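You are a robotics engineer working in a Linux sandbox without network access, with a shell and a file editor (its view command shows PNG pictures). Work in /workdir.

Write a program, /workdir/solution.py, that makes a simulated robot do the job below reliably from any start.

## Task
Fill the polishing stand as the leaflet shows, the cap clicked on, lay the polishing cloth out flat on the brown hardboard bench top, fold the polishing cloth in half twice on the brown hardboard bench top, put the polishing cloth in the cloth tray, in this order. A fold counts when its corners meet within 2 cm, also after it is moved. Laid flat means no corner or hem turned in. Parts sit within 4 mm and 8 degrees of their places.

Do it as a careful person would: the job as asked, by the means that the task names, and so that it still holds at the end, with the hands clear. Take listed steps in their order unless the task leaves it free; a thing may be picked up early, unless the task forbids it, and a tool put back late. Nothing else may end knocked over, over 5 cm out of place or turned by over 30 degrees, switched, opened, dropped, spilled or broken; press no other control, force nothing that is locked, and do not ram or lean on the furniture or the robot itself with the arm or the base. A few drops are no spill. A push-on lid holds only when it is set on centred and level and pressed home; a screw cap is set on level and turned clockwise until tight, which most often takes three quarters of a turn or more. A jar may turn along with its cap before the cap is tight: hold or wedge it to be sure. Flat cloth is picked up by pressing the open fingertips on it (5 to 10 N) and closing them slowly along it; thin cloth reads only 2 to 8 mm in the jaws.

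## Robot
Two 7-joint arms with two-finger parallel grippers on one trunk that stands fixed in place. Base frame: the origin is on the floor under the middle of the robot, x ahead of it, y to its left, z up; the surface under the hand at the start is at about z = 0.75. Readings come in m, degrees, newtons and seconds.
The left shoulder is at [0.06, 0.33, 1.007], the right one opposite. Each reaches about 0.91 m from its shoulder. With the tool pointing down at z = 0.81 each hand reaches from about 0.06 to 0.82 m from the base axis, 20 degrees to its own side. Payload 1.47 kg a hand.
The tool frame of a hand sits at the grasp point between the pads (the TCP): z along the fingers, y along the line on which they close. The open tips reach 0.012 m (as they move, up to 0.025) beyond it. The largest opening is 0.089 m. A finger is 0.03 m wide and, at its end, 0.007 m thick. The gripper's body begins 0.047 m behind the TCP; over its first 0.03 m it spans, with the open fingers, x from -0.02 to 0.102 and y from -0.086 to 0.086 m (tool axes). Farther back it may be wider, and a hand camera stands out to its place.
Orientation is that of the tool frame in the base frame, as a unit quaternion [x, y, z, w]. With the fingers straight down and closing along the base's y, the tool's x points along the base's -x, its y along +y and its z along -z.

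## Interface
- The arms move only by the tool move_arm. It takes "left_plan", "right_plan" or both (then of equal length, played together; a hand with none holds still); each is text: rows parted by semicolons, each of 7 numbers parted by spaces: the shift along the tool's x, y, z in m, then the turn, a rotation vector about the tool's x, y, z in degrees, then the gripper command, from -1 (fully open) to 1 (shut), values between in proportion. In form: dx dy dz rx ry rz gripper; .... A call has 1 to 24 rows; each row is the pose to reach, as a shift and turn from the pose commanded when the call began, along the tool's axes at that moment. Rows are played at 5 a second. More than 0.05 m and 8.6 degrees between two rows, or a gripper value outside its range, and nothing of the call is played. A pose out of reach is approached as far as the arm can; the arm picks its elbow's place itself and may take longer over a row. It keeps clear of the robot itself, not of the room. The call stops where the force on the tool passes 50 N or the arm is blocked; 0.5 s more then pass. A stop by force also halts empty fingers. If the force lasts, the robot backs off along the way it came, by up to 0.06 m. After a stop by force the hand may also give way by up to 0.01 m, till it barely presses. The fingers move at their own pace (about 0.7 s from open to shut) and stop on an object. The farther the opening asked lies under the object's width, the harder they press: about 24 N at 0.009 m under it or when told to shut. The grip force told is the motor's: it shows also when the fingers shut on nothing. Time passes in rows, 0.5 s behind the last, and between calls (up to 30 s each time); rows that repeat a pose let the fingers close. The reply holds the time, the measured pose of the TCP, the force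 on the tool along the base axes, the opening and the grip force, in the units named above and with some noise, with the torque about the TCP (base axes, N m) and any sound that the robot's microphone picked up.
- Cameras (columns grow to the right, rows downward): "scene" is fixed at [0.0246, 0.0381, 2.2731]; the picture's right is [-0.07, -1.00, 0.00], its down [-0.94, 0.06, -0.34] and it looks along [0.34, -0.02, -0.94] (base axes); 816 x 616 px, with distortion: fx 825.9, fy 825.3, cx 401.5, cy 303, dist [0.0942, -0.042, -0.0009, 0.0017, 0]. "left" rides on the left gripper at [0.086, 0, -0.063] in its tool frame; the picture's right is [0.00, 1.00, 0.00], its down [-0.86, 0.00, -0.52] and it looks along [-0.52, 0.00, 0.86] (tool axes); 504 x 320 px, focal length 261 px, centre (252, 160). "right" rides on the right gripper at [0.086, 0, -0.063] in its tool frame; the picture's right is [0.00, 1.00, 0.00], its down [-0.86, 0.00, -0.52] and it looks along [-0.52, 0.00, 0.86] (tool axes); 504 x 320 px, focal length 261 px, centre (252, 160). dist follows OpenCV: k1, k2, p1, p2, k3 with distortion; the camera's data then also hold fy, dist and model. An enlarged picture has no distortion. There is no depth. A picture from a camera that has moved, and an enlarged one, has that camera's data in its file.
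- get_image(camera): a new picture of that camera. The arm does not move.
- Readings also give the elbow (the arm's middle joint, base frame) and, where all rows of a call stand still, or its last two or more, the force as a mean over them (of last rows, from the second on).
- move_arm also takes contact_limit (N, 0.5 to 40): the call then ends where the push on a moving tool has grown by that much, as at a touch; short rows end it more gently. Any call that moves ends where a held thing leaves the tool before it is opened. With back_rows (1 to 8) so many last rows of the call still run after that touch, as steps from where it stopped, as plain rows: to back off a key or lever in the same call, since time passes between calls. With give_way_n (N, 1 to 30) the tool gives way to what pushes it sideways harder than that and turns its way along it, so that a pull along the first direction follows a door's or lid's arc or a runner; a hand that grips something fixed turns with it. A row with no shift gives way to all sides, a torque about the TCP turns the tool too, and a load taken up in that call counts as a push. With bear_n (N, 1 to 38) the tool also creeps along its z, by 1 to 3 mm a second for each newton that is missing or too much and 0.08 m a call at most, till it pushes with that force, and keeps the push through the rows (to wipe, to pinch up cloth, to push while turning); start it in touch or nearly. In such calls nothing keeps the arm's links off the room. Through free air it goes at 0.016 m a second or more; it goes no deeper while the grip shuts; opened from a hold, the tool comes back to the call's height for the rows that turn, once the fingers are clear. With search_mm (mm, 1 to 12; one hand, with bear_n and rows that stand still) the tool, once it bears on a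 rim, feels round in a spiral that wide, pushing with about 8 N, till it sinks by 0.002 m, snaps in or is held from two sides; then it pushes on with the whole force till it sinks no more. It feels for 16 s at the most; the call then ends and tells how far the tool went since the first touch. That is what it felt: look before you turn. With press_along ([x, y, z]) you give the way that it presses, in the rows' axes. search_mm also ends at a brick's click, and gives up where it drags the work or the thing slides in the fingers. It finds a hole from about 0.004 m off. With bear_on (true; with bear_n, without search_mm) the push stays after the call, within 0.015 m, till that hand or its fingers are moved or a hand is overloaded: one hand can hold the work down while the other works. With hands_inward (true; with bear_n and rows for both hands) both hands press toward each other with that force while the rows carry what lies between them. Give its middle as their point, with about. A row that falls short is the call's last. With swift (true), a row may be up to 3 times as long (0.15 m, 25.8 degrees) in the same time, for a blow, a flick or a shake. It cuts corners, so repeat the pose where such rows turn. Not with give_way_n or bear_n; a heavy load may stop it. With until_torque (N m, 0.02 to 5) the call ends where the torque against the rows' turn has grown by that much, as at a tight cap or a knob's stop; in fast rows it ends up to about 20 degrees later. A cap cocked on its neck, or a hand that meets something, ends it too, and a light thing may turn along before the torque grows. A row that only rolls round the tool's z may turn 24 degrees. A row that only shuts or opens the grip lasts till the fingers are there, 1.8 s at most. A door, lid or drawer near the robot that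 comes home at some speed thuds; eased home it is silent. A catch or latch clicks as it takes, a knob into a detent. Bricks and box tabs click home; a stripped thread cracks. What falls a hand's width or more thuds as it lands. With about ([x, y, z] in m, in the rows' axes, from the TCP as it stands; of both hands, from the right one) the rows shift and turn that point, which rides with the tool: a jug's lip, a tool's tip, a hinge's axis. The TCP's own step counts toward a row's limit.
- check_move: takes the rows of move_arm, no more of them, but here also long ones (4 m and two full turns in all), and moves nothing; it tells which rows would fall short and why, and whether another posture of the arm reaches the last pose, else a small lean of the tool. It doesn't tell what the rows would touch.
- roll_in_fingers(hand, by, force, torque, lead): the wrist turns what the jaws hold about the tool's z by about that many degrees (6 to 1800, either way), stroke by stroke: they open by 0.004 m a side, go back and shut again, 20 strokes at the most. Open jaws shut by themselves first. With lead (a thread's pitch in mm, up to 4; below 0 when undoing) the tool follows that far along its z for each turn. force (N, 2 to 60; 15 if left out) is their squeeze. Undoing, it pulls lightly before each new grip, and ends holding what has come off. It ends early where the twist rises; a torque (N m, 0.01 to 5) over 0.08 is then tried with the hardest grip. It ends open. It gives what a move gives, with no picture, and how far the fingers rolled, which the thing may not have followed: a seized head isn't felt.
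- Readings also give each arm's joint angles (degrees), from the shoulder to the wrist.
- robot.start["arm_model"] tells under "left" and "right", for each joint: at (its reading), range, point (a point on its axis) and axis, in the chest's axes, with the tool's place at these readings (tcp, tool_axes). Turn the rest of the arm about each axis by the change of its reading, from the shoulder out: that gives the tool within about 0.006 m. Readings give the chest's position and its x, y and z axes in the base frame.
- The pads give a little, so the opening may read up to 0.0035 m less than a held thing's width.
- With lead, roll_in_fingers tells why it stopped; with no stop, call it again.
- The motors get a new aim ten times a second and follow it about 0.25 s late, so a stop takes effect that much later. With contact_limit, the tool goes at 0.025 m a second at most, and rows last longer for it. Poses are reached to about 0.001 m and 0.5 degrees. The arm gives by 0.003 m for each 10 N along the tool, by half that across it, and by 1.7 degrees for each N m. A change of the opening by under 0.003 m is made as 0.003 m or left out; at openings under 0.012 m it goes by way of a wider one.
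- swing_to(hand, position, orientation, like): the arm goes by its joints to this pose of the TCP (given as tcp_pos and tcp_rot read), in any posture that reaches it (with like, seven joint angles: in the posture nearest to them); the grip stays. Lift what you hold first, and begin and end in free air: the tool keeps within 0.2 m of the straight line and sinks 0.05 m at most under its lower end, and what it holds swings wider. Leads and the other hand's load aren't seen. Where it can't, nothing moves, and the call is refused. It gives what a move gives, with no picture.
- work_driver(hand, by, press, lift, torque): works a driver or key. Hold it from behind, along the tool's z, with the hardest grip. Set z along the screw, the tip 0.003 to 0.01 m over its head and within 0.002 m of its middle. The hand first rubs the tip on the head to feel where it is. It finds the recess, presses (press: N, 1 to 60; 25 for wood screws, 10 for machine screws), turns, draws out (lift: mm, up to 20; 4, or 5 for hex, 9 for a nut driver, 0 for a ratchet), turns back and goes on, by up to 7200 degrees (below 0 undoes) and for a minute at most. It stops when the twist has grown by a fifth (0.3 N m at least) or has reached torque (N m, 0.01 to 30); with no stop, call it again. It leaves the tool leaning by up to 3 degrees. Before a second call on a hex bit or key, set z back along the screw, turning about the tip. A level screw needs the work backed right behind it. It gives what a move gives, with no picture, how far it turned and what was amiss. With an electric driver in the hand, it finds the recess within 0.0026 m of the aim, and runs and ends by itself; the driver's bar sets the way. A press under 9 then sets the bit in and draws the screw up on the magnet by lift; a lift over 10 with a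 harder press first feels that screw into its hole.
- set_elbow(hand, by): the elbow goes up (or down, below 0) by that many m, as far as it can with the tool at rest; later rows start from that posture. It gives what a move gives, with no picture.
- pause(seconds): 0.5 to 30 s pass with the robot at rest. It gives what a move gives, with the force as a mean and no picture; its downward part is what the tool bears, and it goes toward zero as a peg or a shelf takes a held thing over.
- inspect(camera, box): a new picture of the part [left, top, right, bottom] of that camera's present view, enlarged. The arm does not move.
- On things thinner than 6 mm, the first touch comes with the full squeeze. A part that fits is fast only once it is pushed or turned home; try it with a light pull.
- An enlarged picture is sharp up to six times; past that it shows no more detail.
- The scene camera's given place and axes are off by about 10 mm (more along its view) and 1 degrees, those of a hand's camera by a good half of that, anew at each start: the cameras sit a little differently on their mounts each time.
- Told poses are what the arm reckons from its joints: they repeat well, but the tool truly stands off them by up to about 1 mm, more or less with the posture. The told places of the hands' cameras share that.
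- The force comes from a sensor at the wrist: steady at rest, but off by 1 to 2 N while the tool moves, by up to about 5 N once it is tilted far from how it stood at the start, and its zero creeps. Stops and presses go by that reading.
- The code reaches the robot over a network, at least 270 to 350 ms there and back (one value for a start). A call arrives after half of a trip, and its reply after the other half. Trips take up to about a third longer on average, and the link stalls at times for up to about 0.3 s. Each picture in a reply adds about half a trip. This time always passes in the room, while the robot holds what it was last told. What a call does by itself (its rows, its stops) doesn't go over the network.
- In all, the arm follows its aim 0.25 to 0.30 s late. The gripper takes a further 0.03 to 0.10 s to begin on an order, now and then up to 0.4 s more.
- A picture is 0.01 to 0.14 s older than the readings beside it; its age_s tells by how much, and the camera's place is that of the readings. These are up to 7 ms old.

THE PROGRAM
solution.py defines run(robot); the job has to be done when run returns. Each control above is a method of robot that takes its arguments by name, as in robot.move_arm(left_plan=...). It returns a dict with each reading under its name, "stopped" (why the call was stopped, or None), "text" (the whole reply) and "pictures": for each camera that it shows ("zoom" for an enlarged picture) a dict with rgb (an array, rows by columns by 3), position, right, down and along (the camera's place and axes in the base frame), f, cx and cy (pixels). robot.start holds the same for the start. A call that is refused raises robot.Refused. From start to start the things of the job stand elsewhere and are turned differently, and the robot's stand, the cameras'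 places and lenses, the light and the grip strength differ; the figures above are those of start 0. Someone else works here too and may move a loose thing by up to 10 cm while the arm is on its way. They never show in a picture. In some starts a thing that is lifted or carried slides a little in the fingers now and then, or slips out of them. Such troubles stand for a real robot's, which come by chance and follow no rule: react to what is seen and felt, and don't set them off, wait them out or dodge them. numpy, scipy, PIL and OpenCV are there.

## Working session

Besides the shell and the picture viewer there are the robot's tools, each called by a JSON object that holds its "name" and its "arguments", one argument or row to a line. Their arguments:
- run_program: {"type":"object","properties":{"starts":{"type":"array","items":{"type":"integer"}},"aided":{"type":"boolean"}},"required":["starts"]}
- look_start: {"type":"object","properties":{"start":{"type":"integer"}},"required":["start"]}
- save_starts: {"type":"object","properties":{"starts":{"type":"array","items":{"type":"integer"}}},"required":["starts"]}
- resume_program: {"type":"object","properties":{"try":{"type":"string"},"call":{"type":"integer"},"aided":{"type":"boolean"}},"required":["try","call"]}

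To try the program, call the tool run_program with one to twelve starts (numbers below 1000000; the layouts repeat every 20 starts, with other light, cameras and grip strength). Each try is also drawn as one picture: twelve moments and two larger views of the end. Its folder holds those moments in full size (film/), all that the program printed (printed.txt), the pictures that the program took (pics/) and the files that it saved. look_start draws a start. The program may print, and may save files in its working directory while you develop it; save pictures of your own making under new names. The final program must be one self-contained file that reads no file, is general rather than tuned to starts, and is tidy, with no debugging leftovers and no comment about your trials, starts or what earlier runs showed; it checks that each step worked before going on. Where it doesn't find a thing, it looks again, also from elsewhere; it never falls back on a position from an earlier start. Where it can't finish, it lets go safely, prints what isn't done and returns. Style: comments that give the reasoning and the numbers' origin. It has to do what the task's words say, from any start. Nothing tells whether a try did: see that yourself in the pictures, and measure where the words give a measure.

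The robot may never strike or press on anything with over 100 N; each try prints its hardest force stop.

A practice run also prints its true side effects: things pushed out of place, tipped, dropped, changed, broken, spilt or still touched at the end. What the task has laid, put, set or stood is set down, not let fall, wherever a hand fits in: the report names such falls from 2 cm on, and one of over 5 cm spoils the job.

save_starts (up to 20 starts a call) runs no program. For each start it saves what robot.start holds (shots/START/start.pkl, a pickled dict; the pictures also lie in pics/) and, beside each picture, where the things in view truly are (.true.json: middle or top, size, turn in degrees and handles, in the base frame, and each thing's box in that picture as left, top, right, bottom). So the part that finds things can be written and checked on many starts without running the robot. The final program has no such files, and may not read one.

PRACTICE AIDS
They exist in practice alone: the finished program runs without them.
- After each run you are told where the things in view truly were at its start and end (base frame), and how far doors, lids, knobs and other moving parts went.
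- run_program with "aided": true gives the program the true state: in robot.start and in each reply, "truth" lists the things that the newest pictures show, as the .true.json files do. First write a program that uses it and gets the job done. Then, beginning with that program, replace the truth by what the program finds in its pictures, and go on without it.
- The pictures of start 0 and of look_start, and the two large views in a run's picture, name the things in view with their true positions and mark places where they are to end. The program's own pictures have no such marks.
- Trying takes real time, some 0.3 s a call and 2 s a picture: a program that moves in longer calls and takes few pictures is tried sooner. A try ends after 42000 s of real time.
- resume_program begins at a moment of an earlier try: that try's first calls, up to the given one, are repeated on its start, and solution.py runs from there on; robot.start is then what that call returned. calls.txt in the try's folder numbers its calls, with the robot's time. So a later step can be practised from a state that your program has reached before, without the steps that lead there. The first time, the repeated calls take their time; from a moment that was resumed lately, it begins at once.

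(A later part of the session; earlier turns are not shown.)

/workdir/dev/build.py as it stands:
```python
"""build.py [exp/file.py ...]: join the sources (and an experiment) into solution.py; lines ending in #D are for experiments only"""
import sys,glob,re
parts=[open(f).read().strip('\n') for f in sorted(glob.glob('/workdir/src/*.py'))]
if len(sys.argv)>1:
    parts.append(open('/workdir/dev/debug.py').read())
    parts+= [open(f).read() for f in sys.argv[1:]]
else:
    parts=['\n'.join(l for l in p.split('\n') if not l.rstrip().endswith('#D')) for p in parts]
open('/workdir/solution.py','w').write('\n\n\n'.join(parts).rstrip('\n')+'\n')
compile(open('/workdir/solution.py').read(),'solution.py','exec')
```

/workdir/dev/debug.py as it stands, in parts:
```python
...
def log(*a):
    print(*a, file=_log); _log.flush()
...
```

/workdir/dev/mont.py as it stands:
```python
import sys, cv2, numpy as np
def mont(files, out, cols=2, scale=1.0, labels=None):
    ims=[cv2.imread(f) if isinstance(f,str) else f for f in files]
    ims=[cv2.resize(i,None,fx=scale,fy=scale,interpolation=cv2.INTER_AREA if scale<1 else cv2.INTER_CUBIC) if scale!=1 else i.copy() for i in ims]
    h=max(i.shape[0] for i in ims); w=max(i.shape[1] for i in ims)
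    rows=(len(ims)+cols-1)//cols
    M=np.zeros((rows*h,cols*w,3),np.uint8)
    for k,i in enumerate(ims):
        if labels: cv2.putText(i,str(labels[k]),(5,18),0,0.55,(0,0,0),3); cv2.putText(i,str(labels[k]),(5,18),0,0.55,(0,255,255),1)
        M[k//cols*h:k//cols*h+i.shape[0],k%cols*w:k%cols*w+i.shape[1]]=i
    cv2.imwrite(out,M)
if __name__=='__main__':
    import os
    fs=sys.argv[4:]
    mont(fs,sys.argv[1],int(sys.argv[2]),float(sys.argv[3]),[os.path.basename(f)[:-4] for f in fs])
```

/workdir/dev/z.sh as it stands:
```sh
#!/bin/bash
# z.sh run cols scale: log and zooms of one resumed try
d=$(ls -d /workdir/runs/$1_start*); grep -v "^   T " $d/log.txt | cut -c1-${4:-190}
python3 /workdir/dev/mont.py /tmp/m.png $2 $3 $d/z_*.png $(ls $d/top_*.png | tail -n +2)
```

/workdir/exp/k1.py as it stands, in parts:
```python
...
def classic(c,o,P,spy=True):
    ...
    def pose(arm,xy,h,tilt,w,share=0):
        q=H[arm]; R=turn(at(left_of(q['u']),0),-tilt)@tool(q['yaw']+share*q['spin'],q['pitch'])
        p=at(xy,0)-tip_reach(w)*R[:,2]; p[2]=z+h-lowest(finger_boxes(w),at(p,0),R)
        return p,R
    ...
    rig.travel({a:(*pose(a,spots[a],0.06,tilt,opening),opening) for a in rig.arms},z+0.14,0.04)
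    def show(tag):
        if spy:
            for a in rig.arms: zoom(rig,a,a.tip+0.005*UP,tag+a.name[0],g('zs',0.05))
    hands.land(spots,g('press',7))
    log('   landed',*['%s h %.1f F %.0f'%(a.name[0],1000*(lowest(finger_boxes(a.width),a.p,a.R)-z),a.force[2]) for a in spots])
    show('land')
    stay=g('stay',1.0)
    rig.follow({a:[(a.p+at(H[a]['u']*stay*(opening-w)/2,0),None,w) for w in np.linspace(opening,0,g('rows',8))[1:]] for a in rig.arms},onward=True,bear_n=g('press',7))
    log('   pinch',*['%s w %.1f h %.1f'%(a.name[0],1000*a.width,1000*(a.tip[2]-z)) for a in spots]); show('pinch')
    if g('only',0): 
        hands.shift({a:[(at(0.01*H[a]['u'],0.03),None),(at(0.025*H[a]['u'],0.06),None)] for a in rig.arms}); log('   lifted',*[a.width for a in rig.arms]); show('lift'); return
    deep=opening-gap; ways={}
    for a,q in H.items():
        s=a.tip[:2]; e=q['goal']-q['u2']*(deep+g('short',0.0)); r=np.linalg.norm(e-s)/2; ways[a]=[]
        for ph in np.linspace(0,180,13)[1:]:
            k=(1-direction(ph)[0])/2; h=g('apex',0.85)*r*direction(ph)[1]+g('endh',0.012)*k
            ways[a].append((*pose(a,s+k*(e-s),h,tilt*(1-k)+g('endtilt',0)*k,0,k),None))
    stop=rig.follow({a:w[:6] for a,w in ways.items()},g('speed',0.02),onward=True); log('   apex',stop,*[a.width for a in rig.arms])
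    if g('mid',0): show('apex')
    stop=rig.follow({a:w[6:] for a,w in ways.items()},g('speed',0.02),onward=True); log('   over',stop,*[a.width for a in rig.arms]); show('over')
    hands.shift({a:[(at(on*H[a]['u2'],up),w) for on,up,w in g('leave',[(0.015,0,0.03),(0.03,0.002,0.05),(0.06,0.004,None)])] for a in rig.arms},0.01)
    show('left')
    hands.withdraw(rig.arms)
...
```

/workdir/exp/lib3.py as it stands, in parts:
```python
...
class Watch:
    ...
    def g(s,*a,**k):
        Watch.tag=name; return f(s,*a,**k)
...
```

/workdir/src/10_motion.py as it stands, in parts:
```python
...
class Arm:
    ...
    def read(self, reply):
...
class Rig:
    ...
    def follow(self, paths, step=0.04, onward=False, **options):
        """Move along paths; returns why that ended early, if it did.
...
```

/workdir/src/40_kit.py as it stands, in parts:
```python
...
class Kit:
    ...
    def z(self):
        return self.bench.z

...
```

{"name": "resume_program", "arguments": {
  "try": "018_start2",
  "call": 267,
  "aided": true
}}

```text
start 2: the program ran to its end; ended at 615 s after 25 calls; force stops 0; side effects: none; picture: runs/040_start2/film.png
truly, at the start (base frame, m): compound bar middle [0.384, 0.306, 0.78], turned 156.0 degrees; compound bar middle [0.293, 0.133, 0.78], turned -13.0 degrees; compound bar middle [0.417, 0.435, 0.78], turned -173.0 degrees; compound bar middle [0.439, 0.339, 0.78], turned 47.0 degrees; felt wheel middle [0.284, 0.351, 0.76], turned 2.0 degrees; felt wheel middle [0.262, 0.441, 0.76], turned 70.0 degrees; felt wheel middle [0.357, 0.238, 0.76], turned 174.0 degrees; felt wheel middle [0.421, 0.231, 0.76], turned 72.0 degrees; alloy polish middle [0.274, 0.597, 0.795], turned 76.0 degrees; polish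 cap middle [0.362, 0.391, 0.758], turned -22.0 degrees; polishing cloth middle [0.411, 0.026, 0.769], its own corners [[0.511, 0.065, 0.751], [0.498, -0.041, 0.751], [0.397, -0.094, 0.751], [0.267, 0.09, 0.751]], 34% lying open; brown hardboard bench top top [0.6, 0.06, 0.75], turned -90.0 degrees; polish tray top [0.493, -0.309, 0.754], turned -114.0 degrees; cloth tray middle [0.493, -0.309, 0.765], turned -114.0 degrees; polishing stand middle [0.535, 0.395, 0.769], turned -90.0 degrees; leaflet middle [0.741, 0.331, 0.883], turned -96.0 degrees
truly, at the end (base frame, m): compound bar middle [0.572, 0.489, 0.788], turned 178.0 degrees; compound bar middle [0.571, 0.446, 0.788], turned 179.0 degrees; compound bar middle [0.57, 0.404, 0.788], turned -92.0 degrees; compound bar middle [0.569, 0.363, 0.788], turned 179.0 degrees; felt wheel middle [0.505, 0.482, 0.768], turned 10.0 degrees; felt wheel middle [0.5, 0.319, 0.768], turned 88.0 degrees; felt wheel middle [0.505, 0.428, 0.768], turned -173.0 degrees; felt wheel middle [0.503, 0.374, 0.768], turned 127.0 degrees; alloy polish middle [0.565, 0.313, 0.803], turned -35.0 degrees; polish cap middle [0.565, 0.313, 0.844], turned -35.0 degrees; polishing cloth middle [0.498, 0.056, 0.753], its own corners [[0.564, 0.216, 0.751], [0.572, -0.094, 0.751], [0.529, -0.097, 0.754], [0.517, 0.208, 0.754]], 45% lying open; brown hardboard bench top top [0.6, 0.06, 0.75], turned -90.0 degrees; polish tray top [0.493, -0.309, 0.754], turned -114.0 degrees; cloth tray middle [0.493, -0.309, 0.765], turned -114.0 degrees; polishing stand middle [0.538, 0.399, 0.769], turned -92.0 degrees
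```

```bash
cd /workdir; dev/z.sh 040 4 0.8
```

```text
VARIANT first=dict(sense=1,mid=1)
tray [ 0.4982 -0.3073] 66.24060781284993 1.0
LOOK heap t=578 n=3 r=25 area 1.012 sides 309 313 310 319 diag 435 449 box 318 322 wav 6 whole True flat True flaws 1.3 1.4 1.3 1.3
  TRUE open 0.99 top 7 sides 310 312 307 316 diag 448 432 at [[154, 166, 1], [161, -144, 1], [-150, -163, 1], [-161, 144, 1]]
  hand left hem [251, 178] goal [569, 198] yaw 92
  hand right hem [260, -97] goal [574, -78] yaw -88
   landed l h -0.2 F 9 r h -0.0 F 13
   pinch l w 2.9 h 1.0 r w 2.3 h 1.3
   apex None 0.0023 0.0023
   over None 0.0023 0.0023
LOOK fold t=613 n=25 r=28 area 0.454 sides 323 134 311 143 diag 343 348 box 146 323 wav 3 whole True flat False flaws 1.4 1.5 0.9 0.4
  TRUE open 0.45 top 21 sides 310 43 305 48 diag 315 307 at [[66, 158, 1], [74, -152, 1], [31, -155, 4], [19, 150, 4]]
  GAPS one [ 43.  48. 305. 307. 310. 315.]
```

View /tmp/m.png

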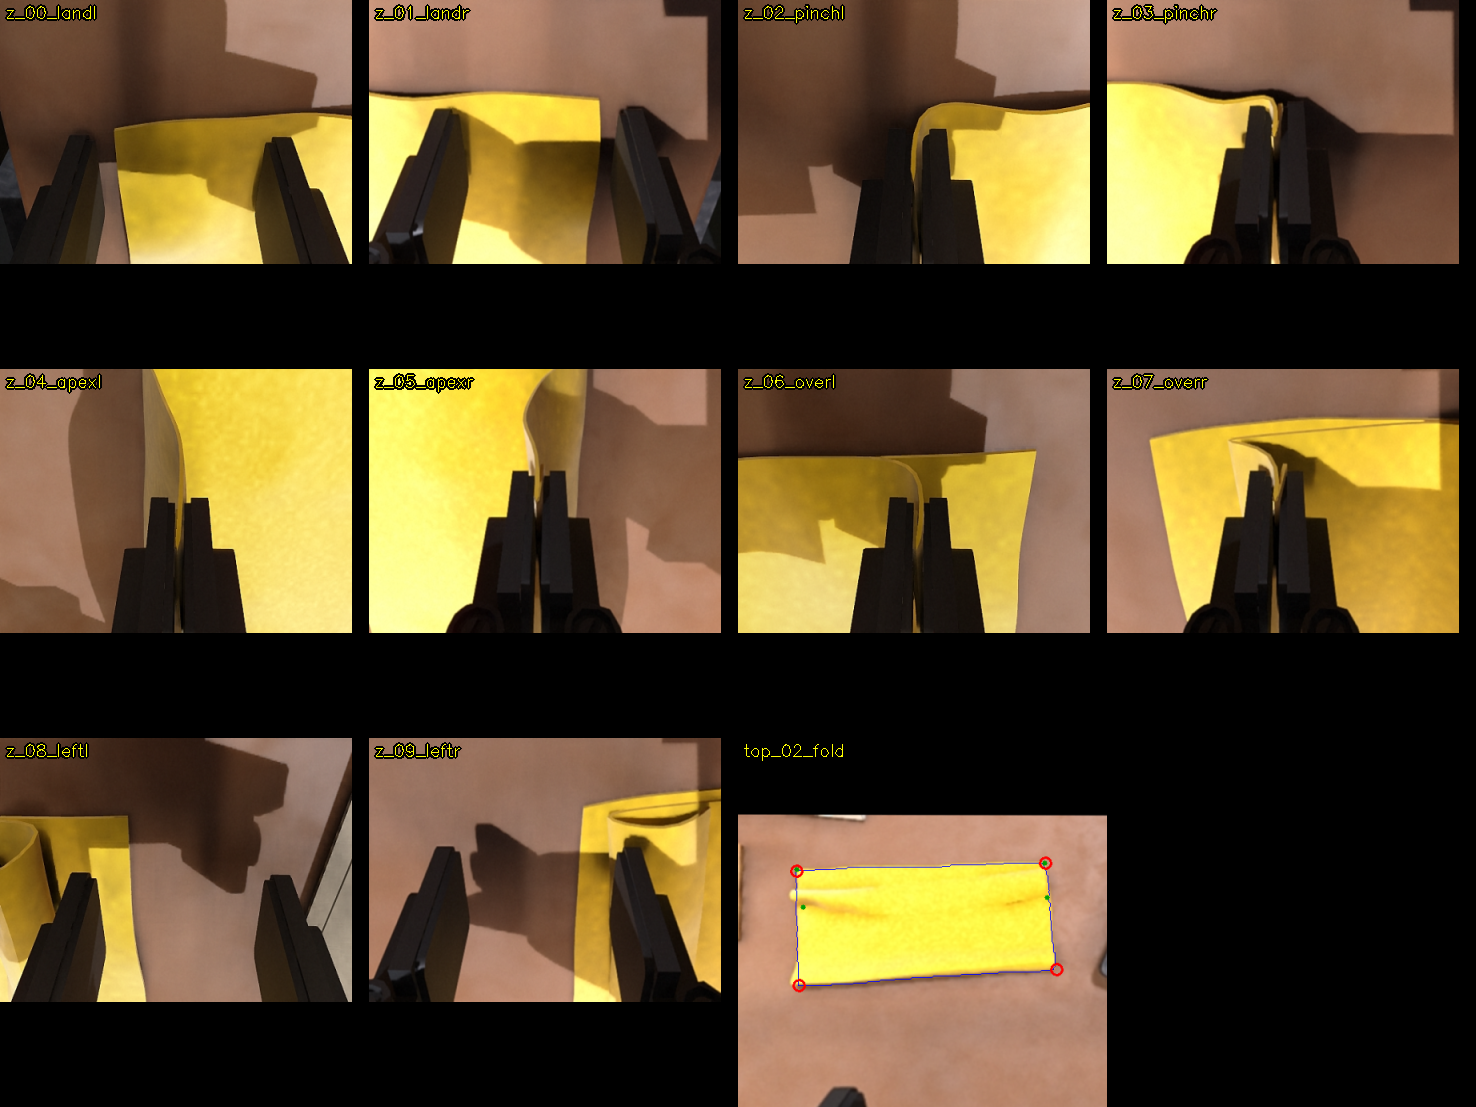

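```bash
cd /workdir && d=runs/040_start2; grep "   T " $d/log.txt | cut -c1-150; ls $d/pics | head -30 | tr '\n' ' '; python3 dev/mont.py /tmp/m.png 3 1.2 $d/z_02* $d/z_06* $d/z_08* $d/z_03* $d/z_07* $d/z_09*
```

```text
   T landl [[568, 215, 1], [575, -95, 1], [265, -114, 1], [254, 193, 1]] top 0.758
   T landr [[568, 215, 1], [575, -95, 1], [265, -114, 1], [254, 193, 1]] top 0.758
   T pinchl [[566, 215, 1], [573, -96, 1], [309, -111, 2], [298, 188, 2]] top 0.772
   T pinchr [[566, 215, 1], [573, -96, 1], [309, -110, 2], [298, 188, 2]] top 0.772
   T apexl [[570, 214, 1], [571, -95, 1], [418, -105, 97], [410, 199, 100]] top 0.868
   T apexr [[570, 214, 1], [571, -95, 1], [418, -105, 97], [410, 199, 100]] top 0.868
   T overl [[557, 218, 1], [572, -94, 1], [528, -95, 13], [520, 206, 12]] top 0.783
   T overr [[557, 218, 1], [572, -94, 1], [528, -95, 13], [520, 206, 12]] top 0.783
   T leftl [[564, 216, 1], [572, -94, 1], [529, -97, 4], [517, 208, 4]] top 0.771
   T leftr [[564, 216, 1], [572, -94, 1], [529, -97, 4], [517, 208, 4]] top 0.771
310_right.json 310_right.png 312_left.json 312_left.png 313_right.json 313_right.png 317_zoom.json 317_zoom.png 318_zoom.json 318_zoom.png 320_zoom.json 320_zoom.png 321_zoom.json 321_zoom.png 323_zoom.json 323_zoom.png 324_zoom.json 324_zoom.png 326_zoom.json 326_zoom.png 327_zoom.json 327_zoom.png 330_zoom.json 330_zoom.png 331_zoom.json 331_zoom.png 335_left.json 335_left.png 336_right.json 336_right.png 
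```

View /tmp/m.png

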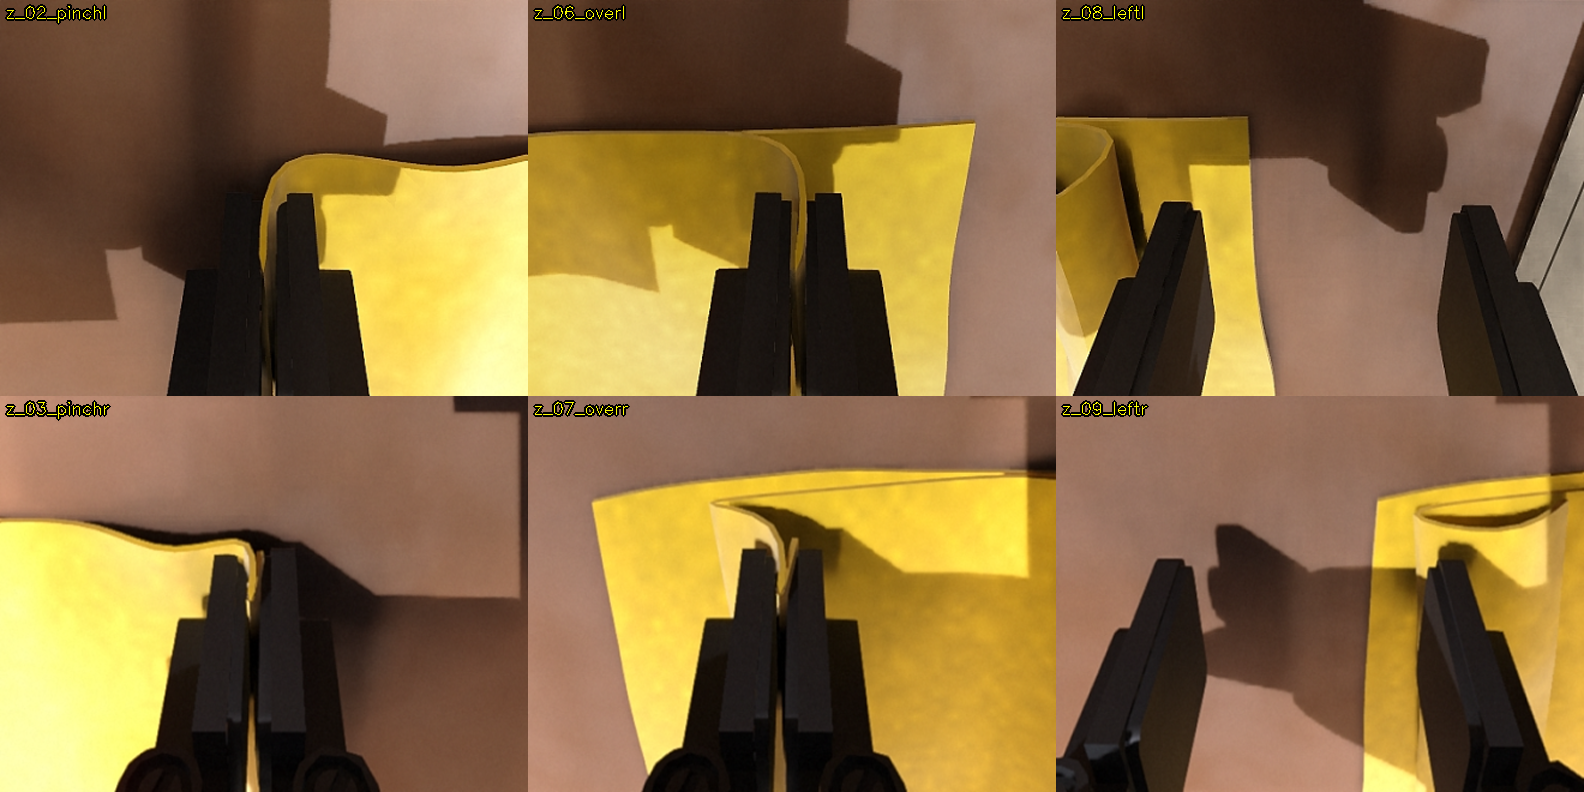

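```bash
cd /workdir && python3 - <<'E'
s=open('exp/k1.py').read()
a=s.index("        for ph in np.linspace(0,180,13)[1:]:"); b=s.index("    stop=rig.follow({a:w[:6]")
s=s[:a]+"""        D=2*r; top=g('apex',0.3)*D; endh=g('endh',0.010); mg=g('margin',0.01)
        for x,h in [(0.1*top,0.25*top),(0.3*top,0.5*top),(0.6*top,0.8*top),(top,top),((top+D-top-mg)/2,top),(D-top-mg,top),(D-mg-endh,endh),(D,endh)]:
            k=x/D; ways[a].append((*pose(a,s+k*(e-s),h,tilt*(1-k)+g('endtilt',0)*k,0,k),None))
"""+s[b:]
open('exp/k1.py','w').write(s)
E
python3 dev/build.py exp/lib3.py exp/lib4.py exp/k1.py
cat > dev/queue.txt <<'E'
first=dict(sense=1,short=0.002)
first=dict(sense=-1,short=0.002)
E
```

```text
(no output)
```

{"name": "resume_program", "arguments": {
  "try": "018_start2",
  "call": 267,
  "aided": true
}}

```text
start 2: the program ran to its end; ended at 611 s after 22 calls; force stops 0; side effects: none; picture: runs/041_start2/film.png
truly, at the start (base frame, m): compound bar middle [0.384, 0.306, 0.78], turned 156.0 degrees; compound bar middle [0.293, 0.133, 0.78], turned -13.0 degrees; compound bar middle [0.417, 0.435, 0.78], turned -173.0 degrees; compound bar middle [0.439, 0.339, 0.78], turned 47.0 degrees; felt wheel middle [0.284, 0.351, 0.76], turned 2.0 degrees; felt wheel middle [0.262, 0.441, 0.76], turned 70.0 degrees; felt wheel middle [0.357, 0.238, 0.76], turned 174.0 degrees; felt wheel middle [0.421, 0.231, 0.76], turned 72.0 degrees; alloy polish middle [0.274, 0.597, 0.795], turned 76.0 degrees; polish cap middle [0.362, 0.391, 0.758], turned -22.0 degrees; polishing cloth middle [0.411, 0.026, 0.769], its own corners [[0.511, 0.065, 0.751], [0.498, -0.041, 0.751], [0.397, -0.094, 0.751], [0.267, 0.09, 0.751]], 34% lying open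; brown hardboard bench top top [0.6, 0.06, 0.75], turned -90.0 degrees; polish tray top [0.493, -0.309, 0.754], turned -114.0 degrees; cloth tray middle [0.493, -0.309, 0.765], turned -114.0 degrees; polishing stand middle [0.535, 0.395, 0.769], turned -90.0 degrees; leaflet middle [0.741, 0.331, 0.883], turned -96.0 degrees
truly, at the end (base frame, m): compound bar middle [0.572, 0.489, 0.788], turned 178.0 degrees; compound bar middle [0.571, 0.446, 0.788], turned 179.0 degrees; compound bar middle [0.57, 0.404, 0.788], turned -92.0 degrees; compound bar middle [0.569, 0.363, 0.788], turned 179.0 degrees; felt wheel middle [0.505, 0.482, 0.768], turned 10.0 degrees; felt wheel middle [0.5, 0.319, 0.768], turned 88.0 degrees; felt wheel middle [0.505, 0.428, 0.768], turned -173.0 degrees; felt wheel middle [0.503, 0.374, 0.768], turned 127.0 degrees; alloy polish middle [0.565, 0.313, 0.803], turned -35.0 degrees; polish cap middle [0.565, 0.313, 0.844], turned -35.0 degrees; polishing cloth middle [0.501, 0.059, 0.753], its own corners [[0.599, 0.206, 0.751], [0.571, -0.098, 0.751], [0.566, -0.094, 0.753], [0.56, 0.207, 0.769]], 53% lying open; brown hardboard bench top top [0.6, 0.06, 0.75], turned -90.0 degrees; polish tray top [0.493, -0.309, 0.754], turned -114.0 degrees; cloth tray middle [0.493, -0.309, 0.765], turned -114.0 degrees; polishing stand middle [0.538, 0.399, 0.769], turned -92.0 degrees
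```

{"name": "resume_program", "arguments": {
  "try": "018_start2",
  "call": 267,
  "aided": true
}}

```text
start 2: the program ran to its end; ended at 611 s after 22 calls; force stops 0; side effects: none; picture: runs/042_start2/film.png
truly, at the start (base frame, m): compound bar middle [0.384, 0.306, 0.78], turned 156.0 degrees; compound bar middle [0.293, 0.133, 0.78], turned -13.0 degrees; compound bar middle [0.417, 0.435, 0.78], turned -173.0 degrees; compound bar middle [0.439, 0.339, 0.78], turned 47.0 degrees; felt wheel middle [0.284, 0.351, 0.76], turned 2.0 degrees; felt wheel middle [0.262, 0.441, 0.76], turned 70.0 degrees; felt wheel middle [0.357, 0.238, 0.76], turned 174.0 degrees; felt wheel middle [0.421, 0.231, 0.76], turned 72.0 degrees; alloy polish middle [0.274, 0.597, 0.795], turned 76.0 degrees; polish cap middle [0.362, 0.391, 0.758], turned -22.0 degrees; polishing cloth middle [0.411, 0.026, 0.769], its own corners [[0.511, 0.065, 0.751], [0.498, -0.041, 0.751], [0.397, -0.094, 0.751], [0.267, 0.09, 0.751]], 34% lying open; brown hardboard bench top top [0.6, 0.06, 0.75], turned -90.0 degrees; polish tray top [0.493, -0.309, 0.754], turned -114.0 degrees; cloth tray middle [0.493, -0.309, 0.765], turned -114.0 degrees; polishing stand middle [0.535, 0.395, 0.769], turned -90.0 degrees; leaflet middle [0.741, 0.331, 0.883], turned -96.0 degrees
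truly, at the end (base frame, m): compound bar middle [0.572, 0.489, 0.788], turned 178.0 degrees; compound bar middle [0.571, 0.446, 0.788], turned 179.0 degrees; compound bar middle [0.57, 0.404, 0.788], turned -92.0 degrees; compound bar middle [0.569, 0.363, 0.788], turned 179.0 degrees; felt wheel middle [0.505, 0.482, 0.768], turned 10.0 degrees; felt wheel middle [0.5, 0.319, 0.768], turned 88.0 degrees; felt wheel middle [0.505, 0.428, 0.768], turned -173.0 degrees; felt wheel middle [0.503, 0.374, 0.768], turned 127.0 degrees; alloy polish middle [0.565, 0.313, 0.803], turned -35.0 degrees; polish cap middle [0.565, 0.313, 0.844], turned -35.0 degrees; polishing cloth middle [0.32, 0.039, 0.752], its own corners [[0.254, 0.191, 0.754], [0.274, -0.114, 0.757], [0.236, -0.121, 0.751], [0.221, 0.184, 0.751]], 57% lying open; brown hardboard bench top top [0.6, 0.06, 0.75], turned -90.0 degrees; polish tray top [0.493, -0.309, 0.754], turned -114.0 degrees; cloth tray middle [0.493, -0.309, 0.765], turned -114.0 degrees; polishing stand middle [0.538, 0.399, 0.769], turned -92.0 degrees
```

```bash
cd /workdir; cat > dev/z.sh <<'E'
#!/bin/bash
# z.sh cols scale pattern runs...: logs and zooms of resumed tries
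c=$1; sc=$2; pat=$3; shift 3; F=""
for r in "$@"; do d=$(ls -d /workdir/runs/${r}_start*); grep -vE "^   T [a-z]*r |^tray|^LOOK heap|^  hand" $d/log.txt | cut -c1-175; F="$F $(ls $d/z_*.png | grep -E "$pat") $(ls $d/top_*.png | tail -n 1)"; done
python3 /workdir/dev/mont.py /tmp/m.png $c $sc $F
E
dev/z.sh 5 0.7 'over|left' 041 042
```

```text
VARIANT first=dict(sense=1,short=0.002)
  TRUE open 0.99 top 7 sides 310 312 307 316 diag 448 432 at [[154, 165, 1], [161, -145, 1], [-150, -164, 1], [-161, 143, 1]]
   landed l h -0.4 F 8 r h -0.2 F 12
   T landl [[568, 215, 1], [575, -95, 1], [266, -114, 1], [254, 193, 1]] top 0.757
   pinch l w 2.9 h 1.2 r w 4.9 h 1.1
   T pinchl [[566, 214, 1], [571, -96, 1], [307, -110, 2], [297, 189, 2]] top 0.771
   apex None 0.0023 0.0023
   over None 0.0029 0.0023
   T overl [[597, 208, 1], [571, -97, 1], [526, -95, 11], [519, 206, 11]] top 0.78
   T leftl [[599, 206, 1], [571, -98, 1], [566, -94, 3], [560, 207, 19]] top 0.77
LOOK fold t=610 n=22 r=3 area 0.518 sides 306 168 324 155 diag 350 358 box 169 325 wav 4 whole True flat False flaws 1.8 1.3 1.1 0.8
  TRUE open 0.53 top 20 sides 305 7 301 43 diag 302 306 at [[96, 145, 1], [68, -159, 1], [63, -155, 3], [57, 146, 19]]
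  GAPS one [  7.  43. 301. 302. 305. 306.]
VARIANT first=dict(sense=-1,short=0.002)
  TRUE open 0.99 top 7 sides 310 312 307 316 diag 448 432 at [[154, 166, 1], [161, -144, 1], [-150, -163, 1], [-161, 144, 1]]
   landed l h -1.1 F 8 r h -0.8 F 8
   T landl [[569, 214, 1], [575, -95, 1], [264, -114, 1], [253, 193, 1]] top 0.757
   pinch l w 5.6 h 0.8 r w 6.5 h 1.4
   T pinchl [[527, 212, 1], [533, -94, 2], [269, -113, 1], [261, 196, 1]] top 0.77
   apex None 0.0023 0.0023
   over None 0.0023 0.0023
   T overl [[301, 194, 10], [312, -111, 9], [237, -121, 1], [229, 187, 1]] top 0.779
   T leftl [[254, 191, 4], [274, -114, 7], [236, -121, 1], [221, 184, 1]] top 0.758
LOOK fold t=610 n=22 r=4 area 0.574 sides 308 175 322 175 diag 359 362 box 181 322 wav 5 whole True flat False flaws 1.4 0.8 1.0 1.4
  TRUE open 0.57 top 8 sides 306 39 305 34 diag 313 303 at [[-62, 152, 4], [-42, -153, 7], [-80, -160, 1], [-95, 145, 1]]
  GAPS one [ 34.  39. 303. 305. 306. 313.]
```

View /tmp/m.png

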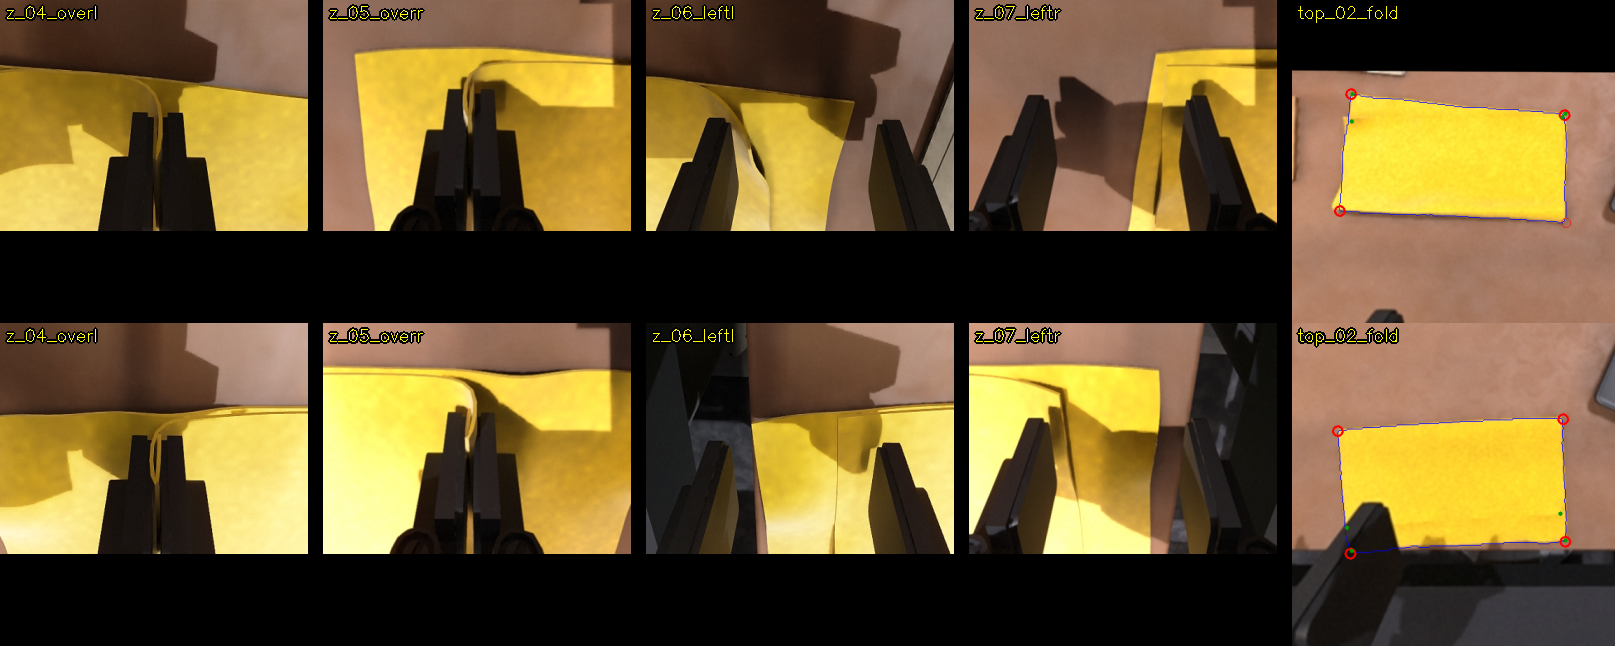

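```bash
cd /workdir && python3 - <<'E'
s=open('exp/k1.py').read()
s=s.replace("for w in np.linspace(opening,0,g('rows',8))[1:]] for a in rig.arms}","for w in list(np.linspace(opening,0,g('rows',8))[1:])+[0]] for a in rig.arms}")
s=s.replace("deep=opening-gap; ways={}","deep=0.042; ways={}")
s=s.replace("[(0.1*top,0.25*top),(0.3*top,0.5*top),(0.6*top,0.8*top),(top,top),((top+D-top-mg)/2,top),(D-top-mg,top),(D-mg-endh,endh),(D,endh)]","[(0.15*top,0.25*top),(0.4*top,0.5*top),(0.7*top,0.75*top),(min(top,D-top-mg),top),(D-top-mg,top),(D-0.7*top-mg,0.7*top),(D-mg-endh,endh),(D+g('drag',0.005),endh)]")
open('exp/k1.py','w').write(s)
E
python3 dev/build.py exp/lib3.py exp/lib4.py exp/k1.py
cat > dev/queue.txt <<'E'
first=dict(sense=1,apex=0.49,margin=0.0)
first=dict(sense=1,apex=0.42,margin=0.0)
first=dict(sense=-1,apex=0.46,margin=0.0)
E
```

```text
(no output)
```

{"name": "resume_program", "arguments": {
  "try": "018_start2",
  "call": 267,
  "aided": true
}}

```text
start 2: the program ran to its end; ended at 612 s after 22 calls; force stops 0; side effects: none; picture: runs/043_start2/film.png
truly, at the start (base frame, m): compound bar middle [0.384, 0.306, 0.78], turned 156.0 degrees; compound bar middle [0.293, 0.133, 0.78], turned -13.0 degrees; compound bar middle [0.417, 0.435, 0.78], turned -173.0 degrees; compound bar middle [0.439, 0.339, 0.78], turned 47.0 degrees; felt wheel middle [0.284, 0.351, 0.76], turned 2.0 degrees; felt wheel middle [0.262, 0.441, 0.76], turned 70.0 degrees; felt wheel middle [0.357, 0.238, 0.76], turned 174.0 degrees; felt wheel middle [0.421, 0.231, 0.76], turned 72.0 degrees; alloy polish middle [0.274, 0.597, 0.795], turned 76.0 degrees; polish cap middle [0.362, 0.391, 0.758], turned -22.0 degrees; polishing cloth middle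 [0.411, 0.026, 0.769], its own corners [[0.511, 0.065, 0.751], [0.498, -0.041, 0.751], [0.397, -0.094, 0.751], [0.267, 0.09, 0.751]], 34% lying open; brown hardboard bench top top [0.6, 0.06, 0.75], turned -90.0 degrees; polish tray top [0.493, -0.309, 0.754], turned -114.0 degrees; cloth tray middle [0.493, -0.309, 0.765], turned -114.0 degrees; polishing stand middle [0.535, 0.395, 0.769], turned -90.0 degrees; leaflet middle [0.741, 0.331, 0.883], turned -96.0 degrees
truly, at the end (base frame, m): compound bar middle [0.572, 0.489, 0.788], turned 178.0 degrees; compound bar middle [0.571, 0.446, 0.788], turned 179.0 degrees; compound bar middle [0.57, 0.404, 0.788], turned -92.0 degrees; compound bar middle [0.569, 0.363, 0.788], turned 179.0 degrees; felt wheel middle [0.505, 0.482, 0.768], turned 10.0 degrees; felt wheel middle [0.5, 0.319, 0.768], turned 88.0 degrees; felt wheel middle [0.505, 0.428, 0.768], turned -173.0 degrees; felt wheel middle [0.503, 0.374, 0.768], turned 127.0 degrees; alloy polish middle [0.565, 0.313, 0.803], turned -35.0 degrees; polish cap middle [0.565, 0.313, 0.844], turned -35.0 degrees; polishing cloth middle [0.505, 0.059, 0.752], its own corners [[0.592, 0.21, 0.751], [0.571, -0.095, 0.751], [0.576, -0.096, 0.753], [0.576, 0.208, 0.765]], 52% lying open; brown hardboard bench top top [0.6, 0.06, 0.75], turned -90.0 degrees; polish tray top [0.493, -0.309, 0.754], turned -114.0 degrees; cloth tray middle [0.493, -0.309, 0.765], turned -114.0 degrees; polishing stand middle [0.538, 0.399, 0.769], turned -92.0 degrees
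```

{"name": "resume_program", "arguments": {
  "try": "018_start2",
  "call": 267,
  "aided": true
}}

```text
start 2: the program ran to its end; ended at 611 s after 22 calls; force stops 0; side effects: none; picture: runs/044_start2/film.png
truly, at the start (base frame, m): compound bar middle [0.384, 0.306, 0.78], turned 156.0 degrees; compound bar middle [0.293, 0.133, 0.78], turned -13.0 degrees; compound bar middle [0.417, 0.435, 0.78], turned -173.0 degrees; compound bar middle [0.439, 0.339, 0.78], turned 47.0 degrees; felt wheel middle [0.284, 0.351, 0.76], turned 2.0 degrees; felt wheel middle [0.262, 0.441, 0.76], turned 70.0 degrees; felt wheel middle [0.357, 0.238, 0.76], turned 174.0 degrees; felt wheel middle [0.421, 0.231, 0.76], turned 72.0 degrees; alloy polish middle [0.274, 0.597, 0.795], turned 76.0 degrees; polish cap middle [0.362, 0.391, 0.758], turned -22.0 degrees; polishing cloth middle [0.411, 0.026, 0.769], its own corners [[0.511, 0.065, 0.751], [0.498, -0.041, 0.751], [0.397, -0.094, 0.751], [0.267, 0.09, 0.751]], 34% lying open; brown hardboard bench top top [0.6, 0.06, 0.75], turned -90.0 degrees; polish tray top [0.493, -0.309, 0.754], turned -114.0 degrees; cloth tray middle [0.493, -0.309, 0.765], turned -114.0 degrees; polishing stand middle [0.535, 0.395, 0.769], turned -90.0 degrees; leaflet middle [0.741, 0.331, 0.883], turned -96.0 degrees
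truly, at the end (base frame, m): compound bar middle [0.572, 0.489, 0.788], turned 178.0 degrees; compound bar middle [0.571, 0.446, 0.788], turned 179.0 degrees; compound bar middle [0.57, 0.404, 0.788], turned -92.0 degrees; compound bar middle [0.569, 0.363, 0.788], turned 179.0 degrees; felt wheel middle [0.505, 0.482, 0.768], turned 10.0 degrees; felt wheel middle [0.5, 0.319, 0.768], turned 88.0 degrees; felt wheel middle [0.505, 0.428, 0.768], turned -173.0 degrees; felt wheel middle [0.503, 0.374, 0.768], turned 127.0 degrees; alloy polish middle [0.565, 0.313, 0.803], turned -35.0 degrees; polish cap middle [0.565, 0.313, 0.844], turned -35.0 degrees; polishing cloth middle [0.505, 0.06, 0.752], its own corners [[0.589, 0.213, 0.751], [0.571, -0.094, 0.751], [0.577, -0.096, 0.753], [0.578, 0.208, 0.765]], 52% lying open; brown hardboard bench top top [0.6, 0.06, 0.75], turned -90.0 degrees; polish tray top [0.493, -0.309, 0.754], turned -114.0 degrees; cloth tray middle [0.493, -0.309, 0.765], turned -114.0 degrees; polishing stand middle [0.538, 0.399, 0.769], turned -92.0 degrees
```

{"name": "resume_program", "arguments": {
  "try": "018_start2",
  "call": 267,
  "aided": true
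}}

```text
start 2: the program ran to its end; ended at 612 s after 22 calls; force stops 0; side effects: none; picture: runs/045_start2/film.png
truly, at the start (base frame, m): compound bar middle [0.384, 0.306, 0.78], turned 156.0 degrees; compound bar middle [0.293, 0.133, 0.78], turned -13.0 degrees; compound bar middle [0.417, 0.435, 0.78], turned -173.0 degrees; compound bar middle [0.439, 0.339, 0.78], turned 47.0 degrees; felt wheel middle [0.284, 0.351, 0.76], turned 2.0 degrees; felt wheel middle [0.262, 0.441, 0.76], turned 70.0 degrees; felt wheel middle [0.357, 0.238, 0.76], turned 174.0 degrees; felt wheel middle [0.421, 0.231, 0.76], turned 72.0 degrees; alloy polish middle [0.274, 0.597, 0.795], turned 76.0 degrees; polish cap middle [0.362, 0.391, 0.758], turned -22.0 degrees; polishing cloth middle [0.411, 0.026, 0.769], its own corners [[0.511, 0.065, 0.751], [0.498, -0.041, 0.751], [0.397, -0.094, 0.751], [0.267, 0.09, 0.751]], 34% lying open; brown hardboard bench top top [0.6, 0.06, 0.75], turned -90.0 degrees; polish tray top [0.493, -0.309, 0.754], turned -114.0 degrees; cloth tray middle [0.493, -0.309, 0.765], turned -114.0 degrees; polishing stand middle [0.535, 0.395, 0.769], turned -90.0 degrees; leaflet middle [0.741, 0.331, 0.883], turned -96.0 degrees
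truly, at the end (base frame, m): compound bar middle [0.572, 0.489, 0.788], turned 178.0 degrees; compound bar middle [0.571, 0.446, 0.788], turned 179.0 degrees; compound bar middle [0.57, 0.404, 0.788], turned -92.0 degrees; compound bar middle [0.569, 0.363, 0.788], turned 179.0 degrees; felt wheel middle [0.505, 0.482, 0.768], turned 10.0 degrees; felt wheel middle [0.5, 0.319, 0.768], turned 88.0 degrees; felt wheel middle [0.505, 0.428, 0.768], turned -173.0 degrees; felt wheel middle [0.503, 0.374, 0.768], turned 127.0 degrees; alloy polish middle [0.565, 0.313, 0.803], turned -35.0 degrees; polish cap middle [0.565, 0.313, 0.844], turned -35.0 degrees; polishing cloth middle [0.317, 0.044, 0.752], its own corners [[0.23, 0.189, 0.762], [0.263, -0.114, 0.758], [0.25, -0.115, 0.751], [0.23, 0.193, 0.751]], 52% lying open; brown hardboard bench top top [0.6, 0.06, 0.75], turned -90.0 degrees; polish tray top [0.493, -0.309, 0.754], turned -114.0 degrees; cloth tray middle [0.493, -0.309, 0.765], turned -114.0 degrees; polishing stand middle [0.538, 0.399, 0.769], turned -92.0 degrees
```

```bash
cd /workdir; dev/z.sh 5 0.6 'over|left' 043 044 045 | grep -vE "landed|T land|open 0.99|apex None"
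```

```text
VARIANT first=dict(sense=1,apex=0.49,margin=0.0)
   pinch l w 2.9 h 1.3 r w 2.3 h 1.2
   T pinchl [[566, 215, 1], [572, -95, 1], [309, -110, 2], [297, 189, 2]] top 0.772
   over None 0.0029 0.0023
   T overl [[588, 211, 1], [572, -95, 1], [537, -94, 10], [530, 207, 11]] top 0.78
   T leftl [[592, 210, 1], [571, -95, 1], [576, -96, 3], [576, 208, 15]] top 0.765
LOOK fold t=610 n=22 r=3 area 0.510 sides 305 158 323 160 diag 348 355 box 163 323 wav 9 whole True flat False flaws 0.9 1.2 1.1 0.7
  TRUE open 0.52 top 15 sides 306 5 304 21 diag 306 303 at [[90, 151, 1], [69, -154, 1], [74, -155, 3], [74, 149, 15]]
  GAPS one [  5.  21. 303. 304. 306. 306.]
VARIANT first=dict(sense=1,apex=0.42,margin=0.0)
   pinch l w 2.9 h 0.9 r w 2.3 h 1.4
   T pinchl [[564, 215, 1], [571, -95, 1], [308, -110, 2], [298, 187, 1]] top 0.772
   over None 0.0029 0.0023
   T overl [[582, 214, 1], [571, -94, 1], [538, -94, 10], [531, 206, 10]] top 0.78
   T leftl [[589, 213, 1], [571, -94, 1], [577, -96, 3], [578, 208, 15]] top 0.765
LOOK fold t=610 n=22 r=2 area 0.513 sides 160 310 157 322 diag 356 351 box 163 323 wav 6 whole True flat False flaws 0.7 0.9 1.4 1.0
  TRUE open 0.52 top 15 sides 308 7 304 18 diag 309 302 at [[87, 153, 1], [69, -154, 1], [75, -156, 3], [76, 148, 15]]
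  GAPS one [  7.  18. 302. 304. 308. 309.]
VARIANT first=dict(sense=-1,apex=0.46,margin=0.0)
   pinch l w 2.3 h 1.3 r w 2.3 h 1.4
   T pinchl [[525, 212, 1], [532, -94, 2], [269, -114, 1], [261, 196, 1]] top 0.77
   over None 0.0023 0.0023
   T overl [[289, 194, 10], [300, -111, 10], [248, -113, 1], [249, 195, 1]] top 0.778
   T leftl [[258, 192, 15], [263, -114, 8], [250, -115, 1], [230, 193, 1]] top 0.77
LOOK fold t=610 n=22 r=2 area 0.519 sides 311 156 322 166 diag 355 354 box 167 324 wav 8 whole True flat False flaws 1.5 0.7 1.1 1.8
  TRUE open 0.52 top 17 sides 305 15 309 12 diag 305 309 at [[-88, 143, 12], [-55, -160, 8], [-68, -161, 1], [-88, 147, 1]]
  GAPS one [ 12.  15. 305. 305. 309. 309.]
```

View /tmp/m.png

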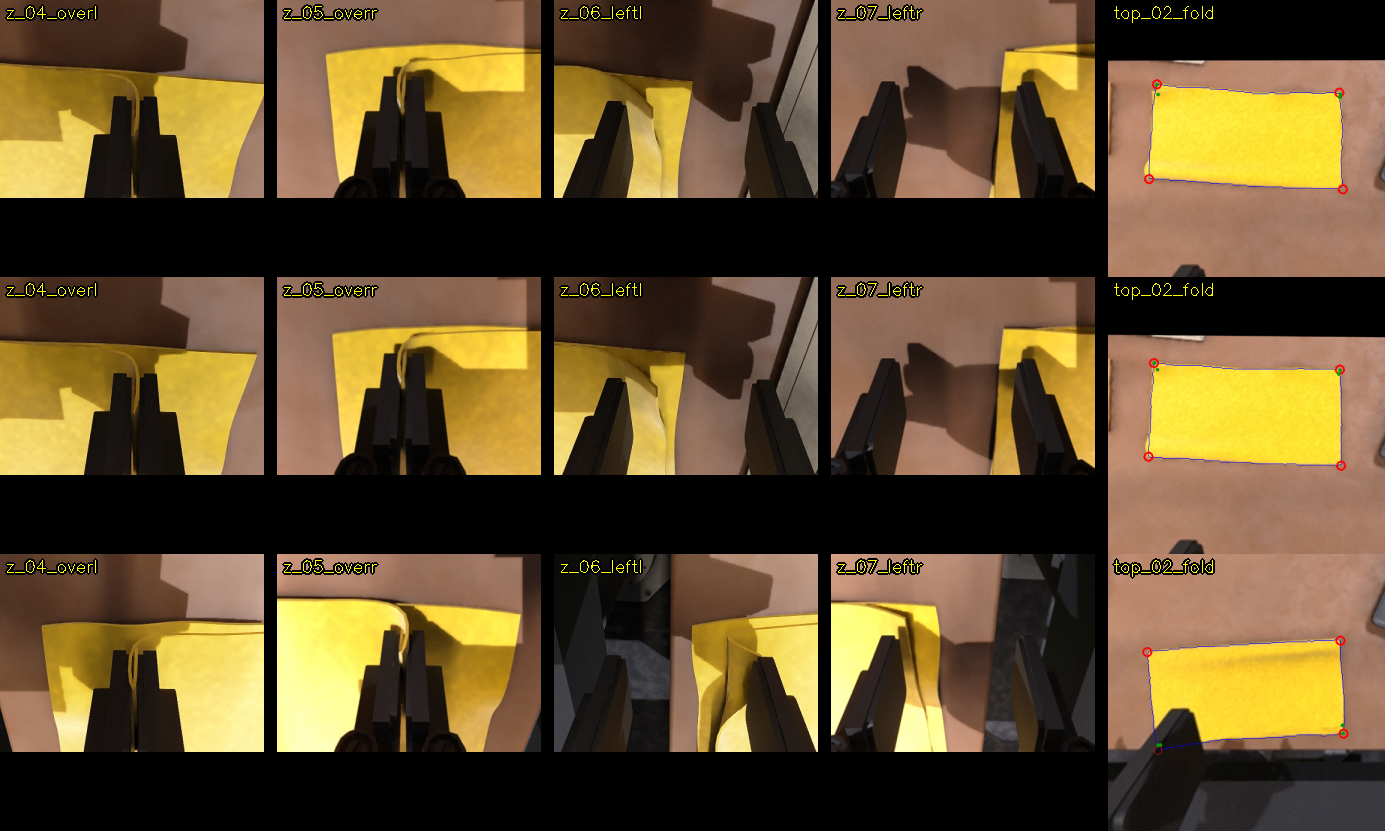

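```bash
cd /workdir && cat > dev/queue.txt <<'E'
first=dict(sense=1,apex=0.49,margin=-0.008),spy1=False,to=90,second=dict(sense=1,apex=0.49,margin=-0.008,pitches=(3,3),insets=(0.02,0.018),mid=1)
E
```

```text
(no output)
```

{"name": "resume_program", "arguments": {
  "try": "018_start2",
  "call": 267,
  "aided": true
}}

```text
start 2: the program ran to its end; ended at 665 s after 45 calls; force stops 0; side effects: none; picture: runs/046_start2/film.png
truly, at the start (base frame, m): compound bar middle [0.384, 0.306, 0.78], turned 156.0 degrees; compound bar middle [0.293, 0.133, 0.78], turned -13.0 degrees; compound bar middle [0.417, 0.435, 0.78], turned -173.0 degrees; compound bar middle [0.439, 0.339, 0.78], turned 47.0 degrees; felt wheel middle [0.284, 0.351, 0.76], turned 2.0 degrees; felt wheel middle [0.262, 0.441, 0.76], turned 70.0 degrees; felt wheel middle [0.357, 0.238, 0.76], turned 174.0 degrees; felt wheel middle [0.421, 0.231, 0.76], turned 72.0 degrees; alloy polish middle [0.274, 0.597, 0.795], turned 76.0 degrees; polish cap middle [0.362, 0.391, 0.758], turned -22.0 degrees; polishing cloth middle [0.411, 0.026, 0.769], its own corners [[0.511, 0.065, 0.751], [0.498, -0.041, 0.751], [0.397, -0.094, 0.751], [0.267, 0.09, 0.751]], 34% lying open; brown hardboard bench top top [0.6, 0.06, 0.75], turned -90.0 degrees; polish tray top [0.493, -0.309, 0.754], turned -114.0 degrees; cloth tray middle [0.493, -0.309, 0.765], turned -114.0 degrees; polishing stand middle [0.535, 0.395, 0.769], turned -90.0 degrees; leaflet middle [0.741, 0.331, 0.883], turned -96.0 degrees
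truly, at the end (base frame, m): compound bar middle [0.572, 0.489, 0.788], turned 178.0 degrees; compound bar middle [0.571, 0.446, 0.788], turned 179.0 degrees; compound bar middle [0.57, 0.404, 0.788], turned -92.0 degrees; compound bar middle [0.569, 0.363, 0.788], turned 179.0 degrees; felt wheel middle [0.505, 0.482, 0.768], turned 10.0 degrees; felt wheel middle [0.5, 0.319, 0.768], turned 88.0 degrees; felt wheel middle [0.505, 0.428, 0.768], turned -173.0 degrees; felt wheel middle [0.503, 0.374, 0.768], turned 127.0 degrees; alloy polish middle [0.565, 0.313, 0.803], turned -35.0 degrees; polish cap middle [0.565, 0.313, 0.844], turned -35.0 degrees; polishing cloth middle [0.532, 0.052, 0.754], its own corners [[0.6, 0.118, 0.757], [0.602, 0.123, 0.751], [0.606, 0.129, 0.753], [0.607, 0.125, 0.754]], 27% lying open; brown hardboard bench top top [0.6, 0.06, 0.75], turned -90.0 degrees; polish tray top [0.493, -0.309, 0.754], turned -114.0 degrees; cloth tray middle [0.493, -0.309, 0.765], turned -114.0 degrees; polishing stand middle [0.538, 0.399, 0.769], turned -92.0 degrees
```

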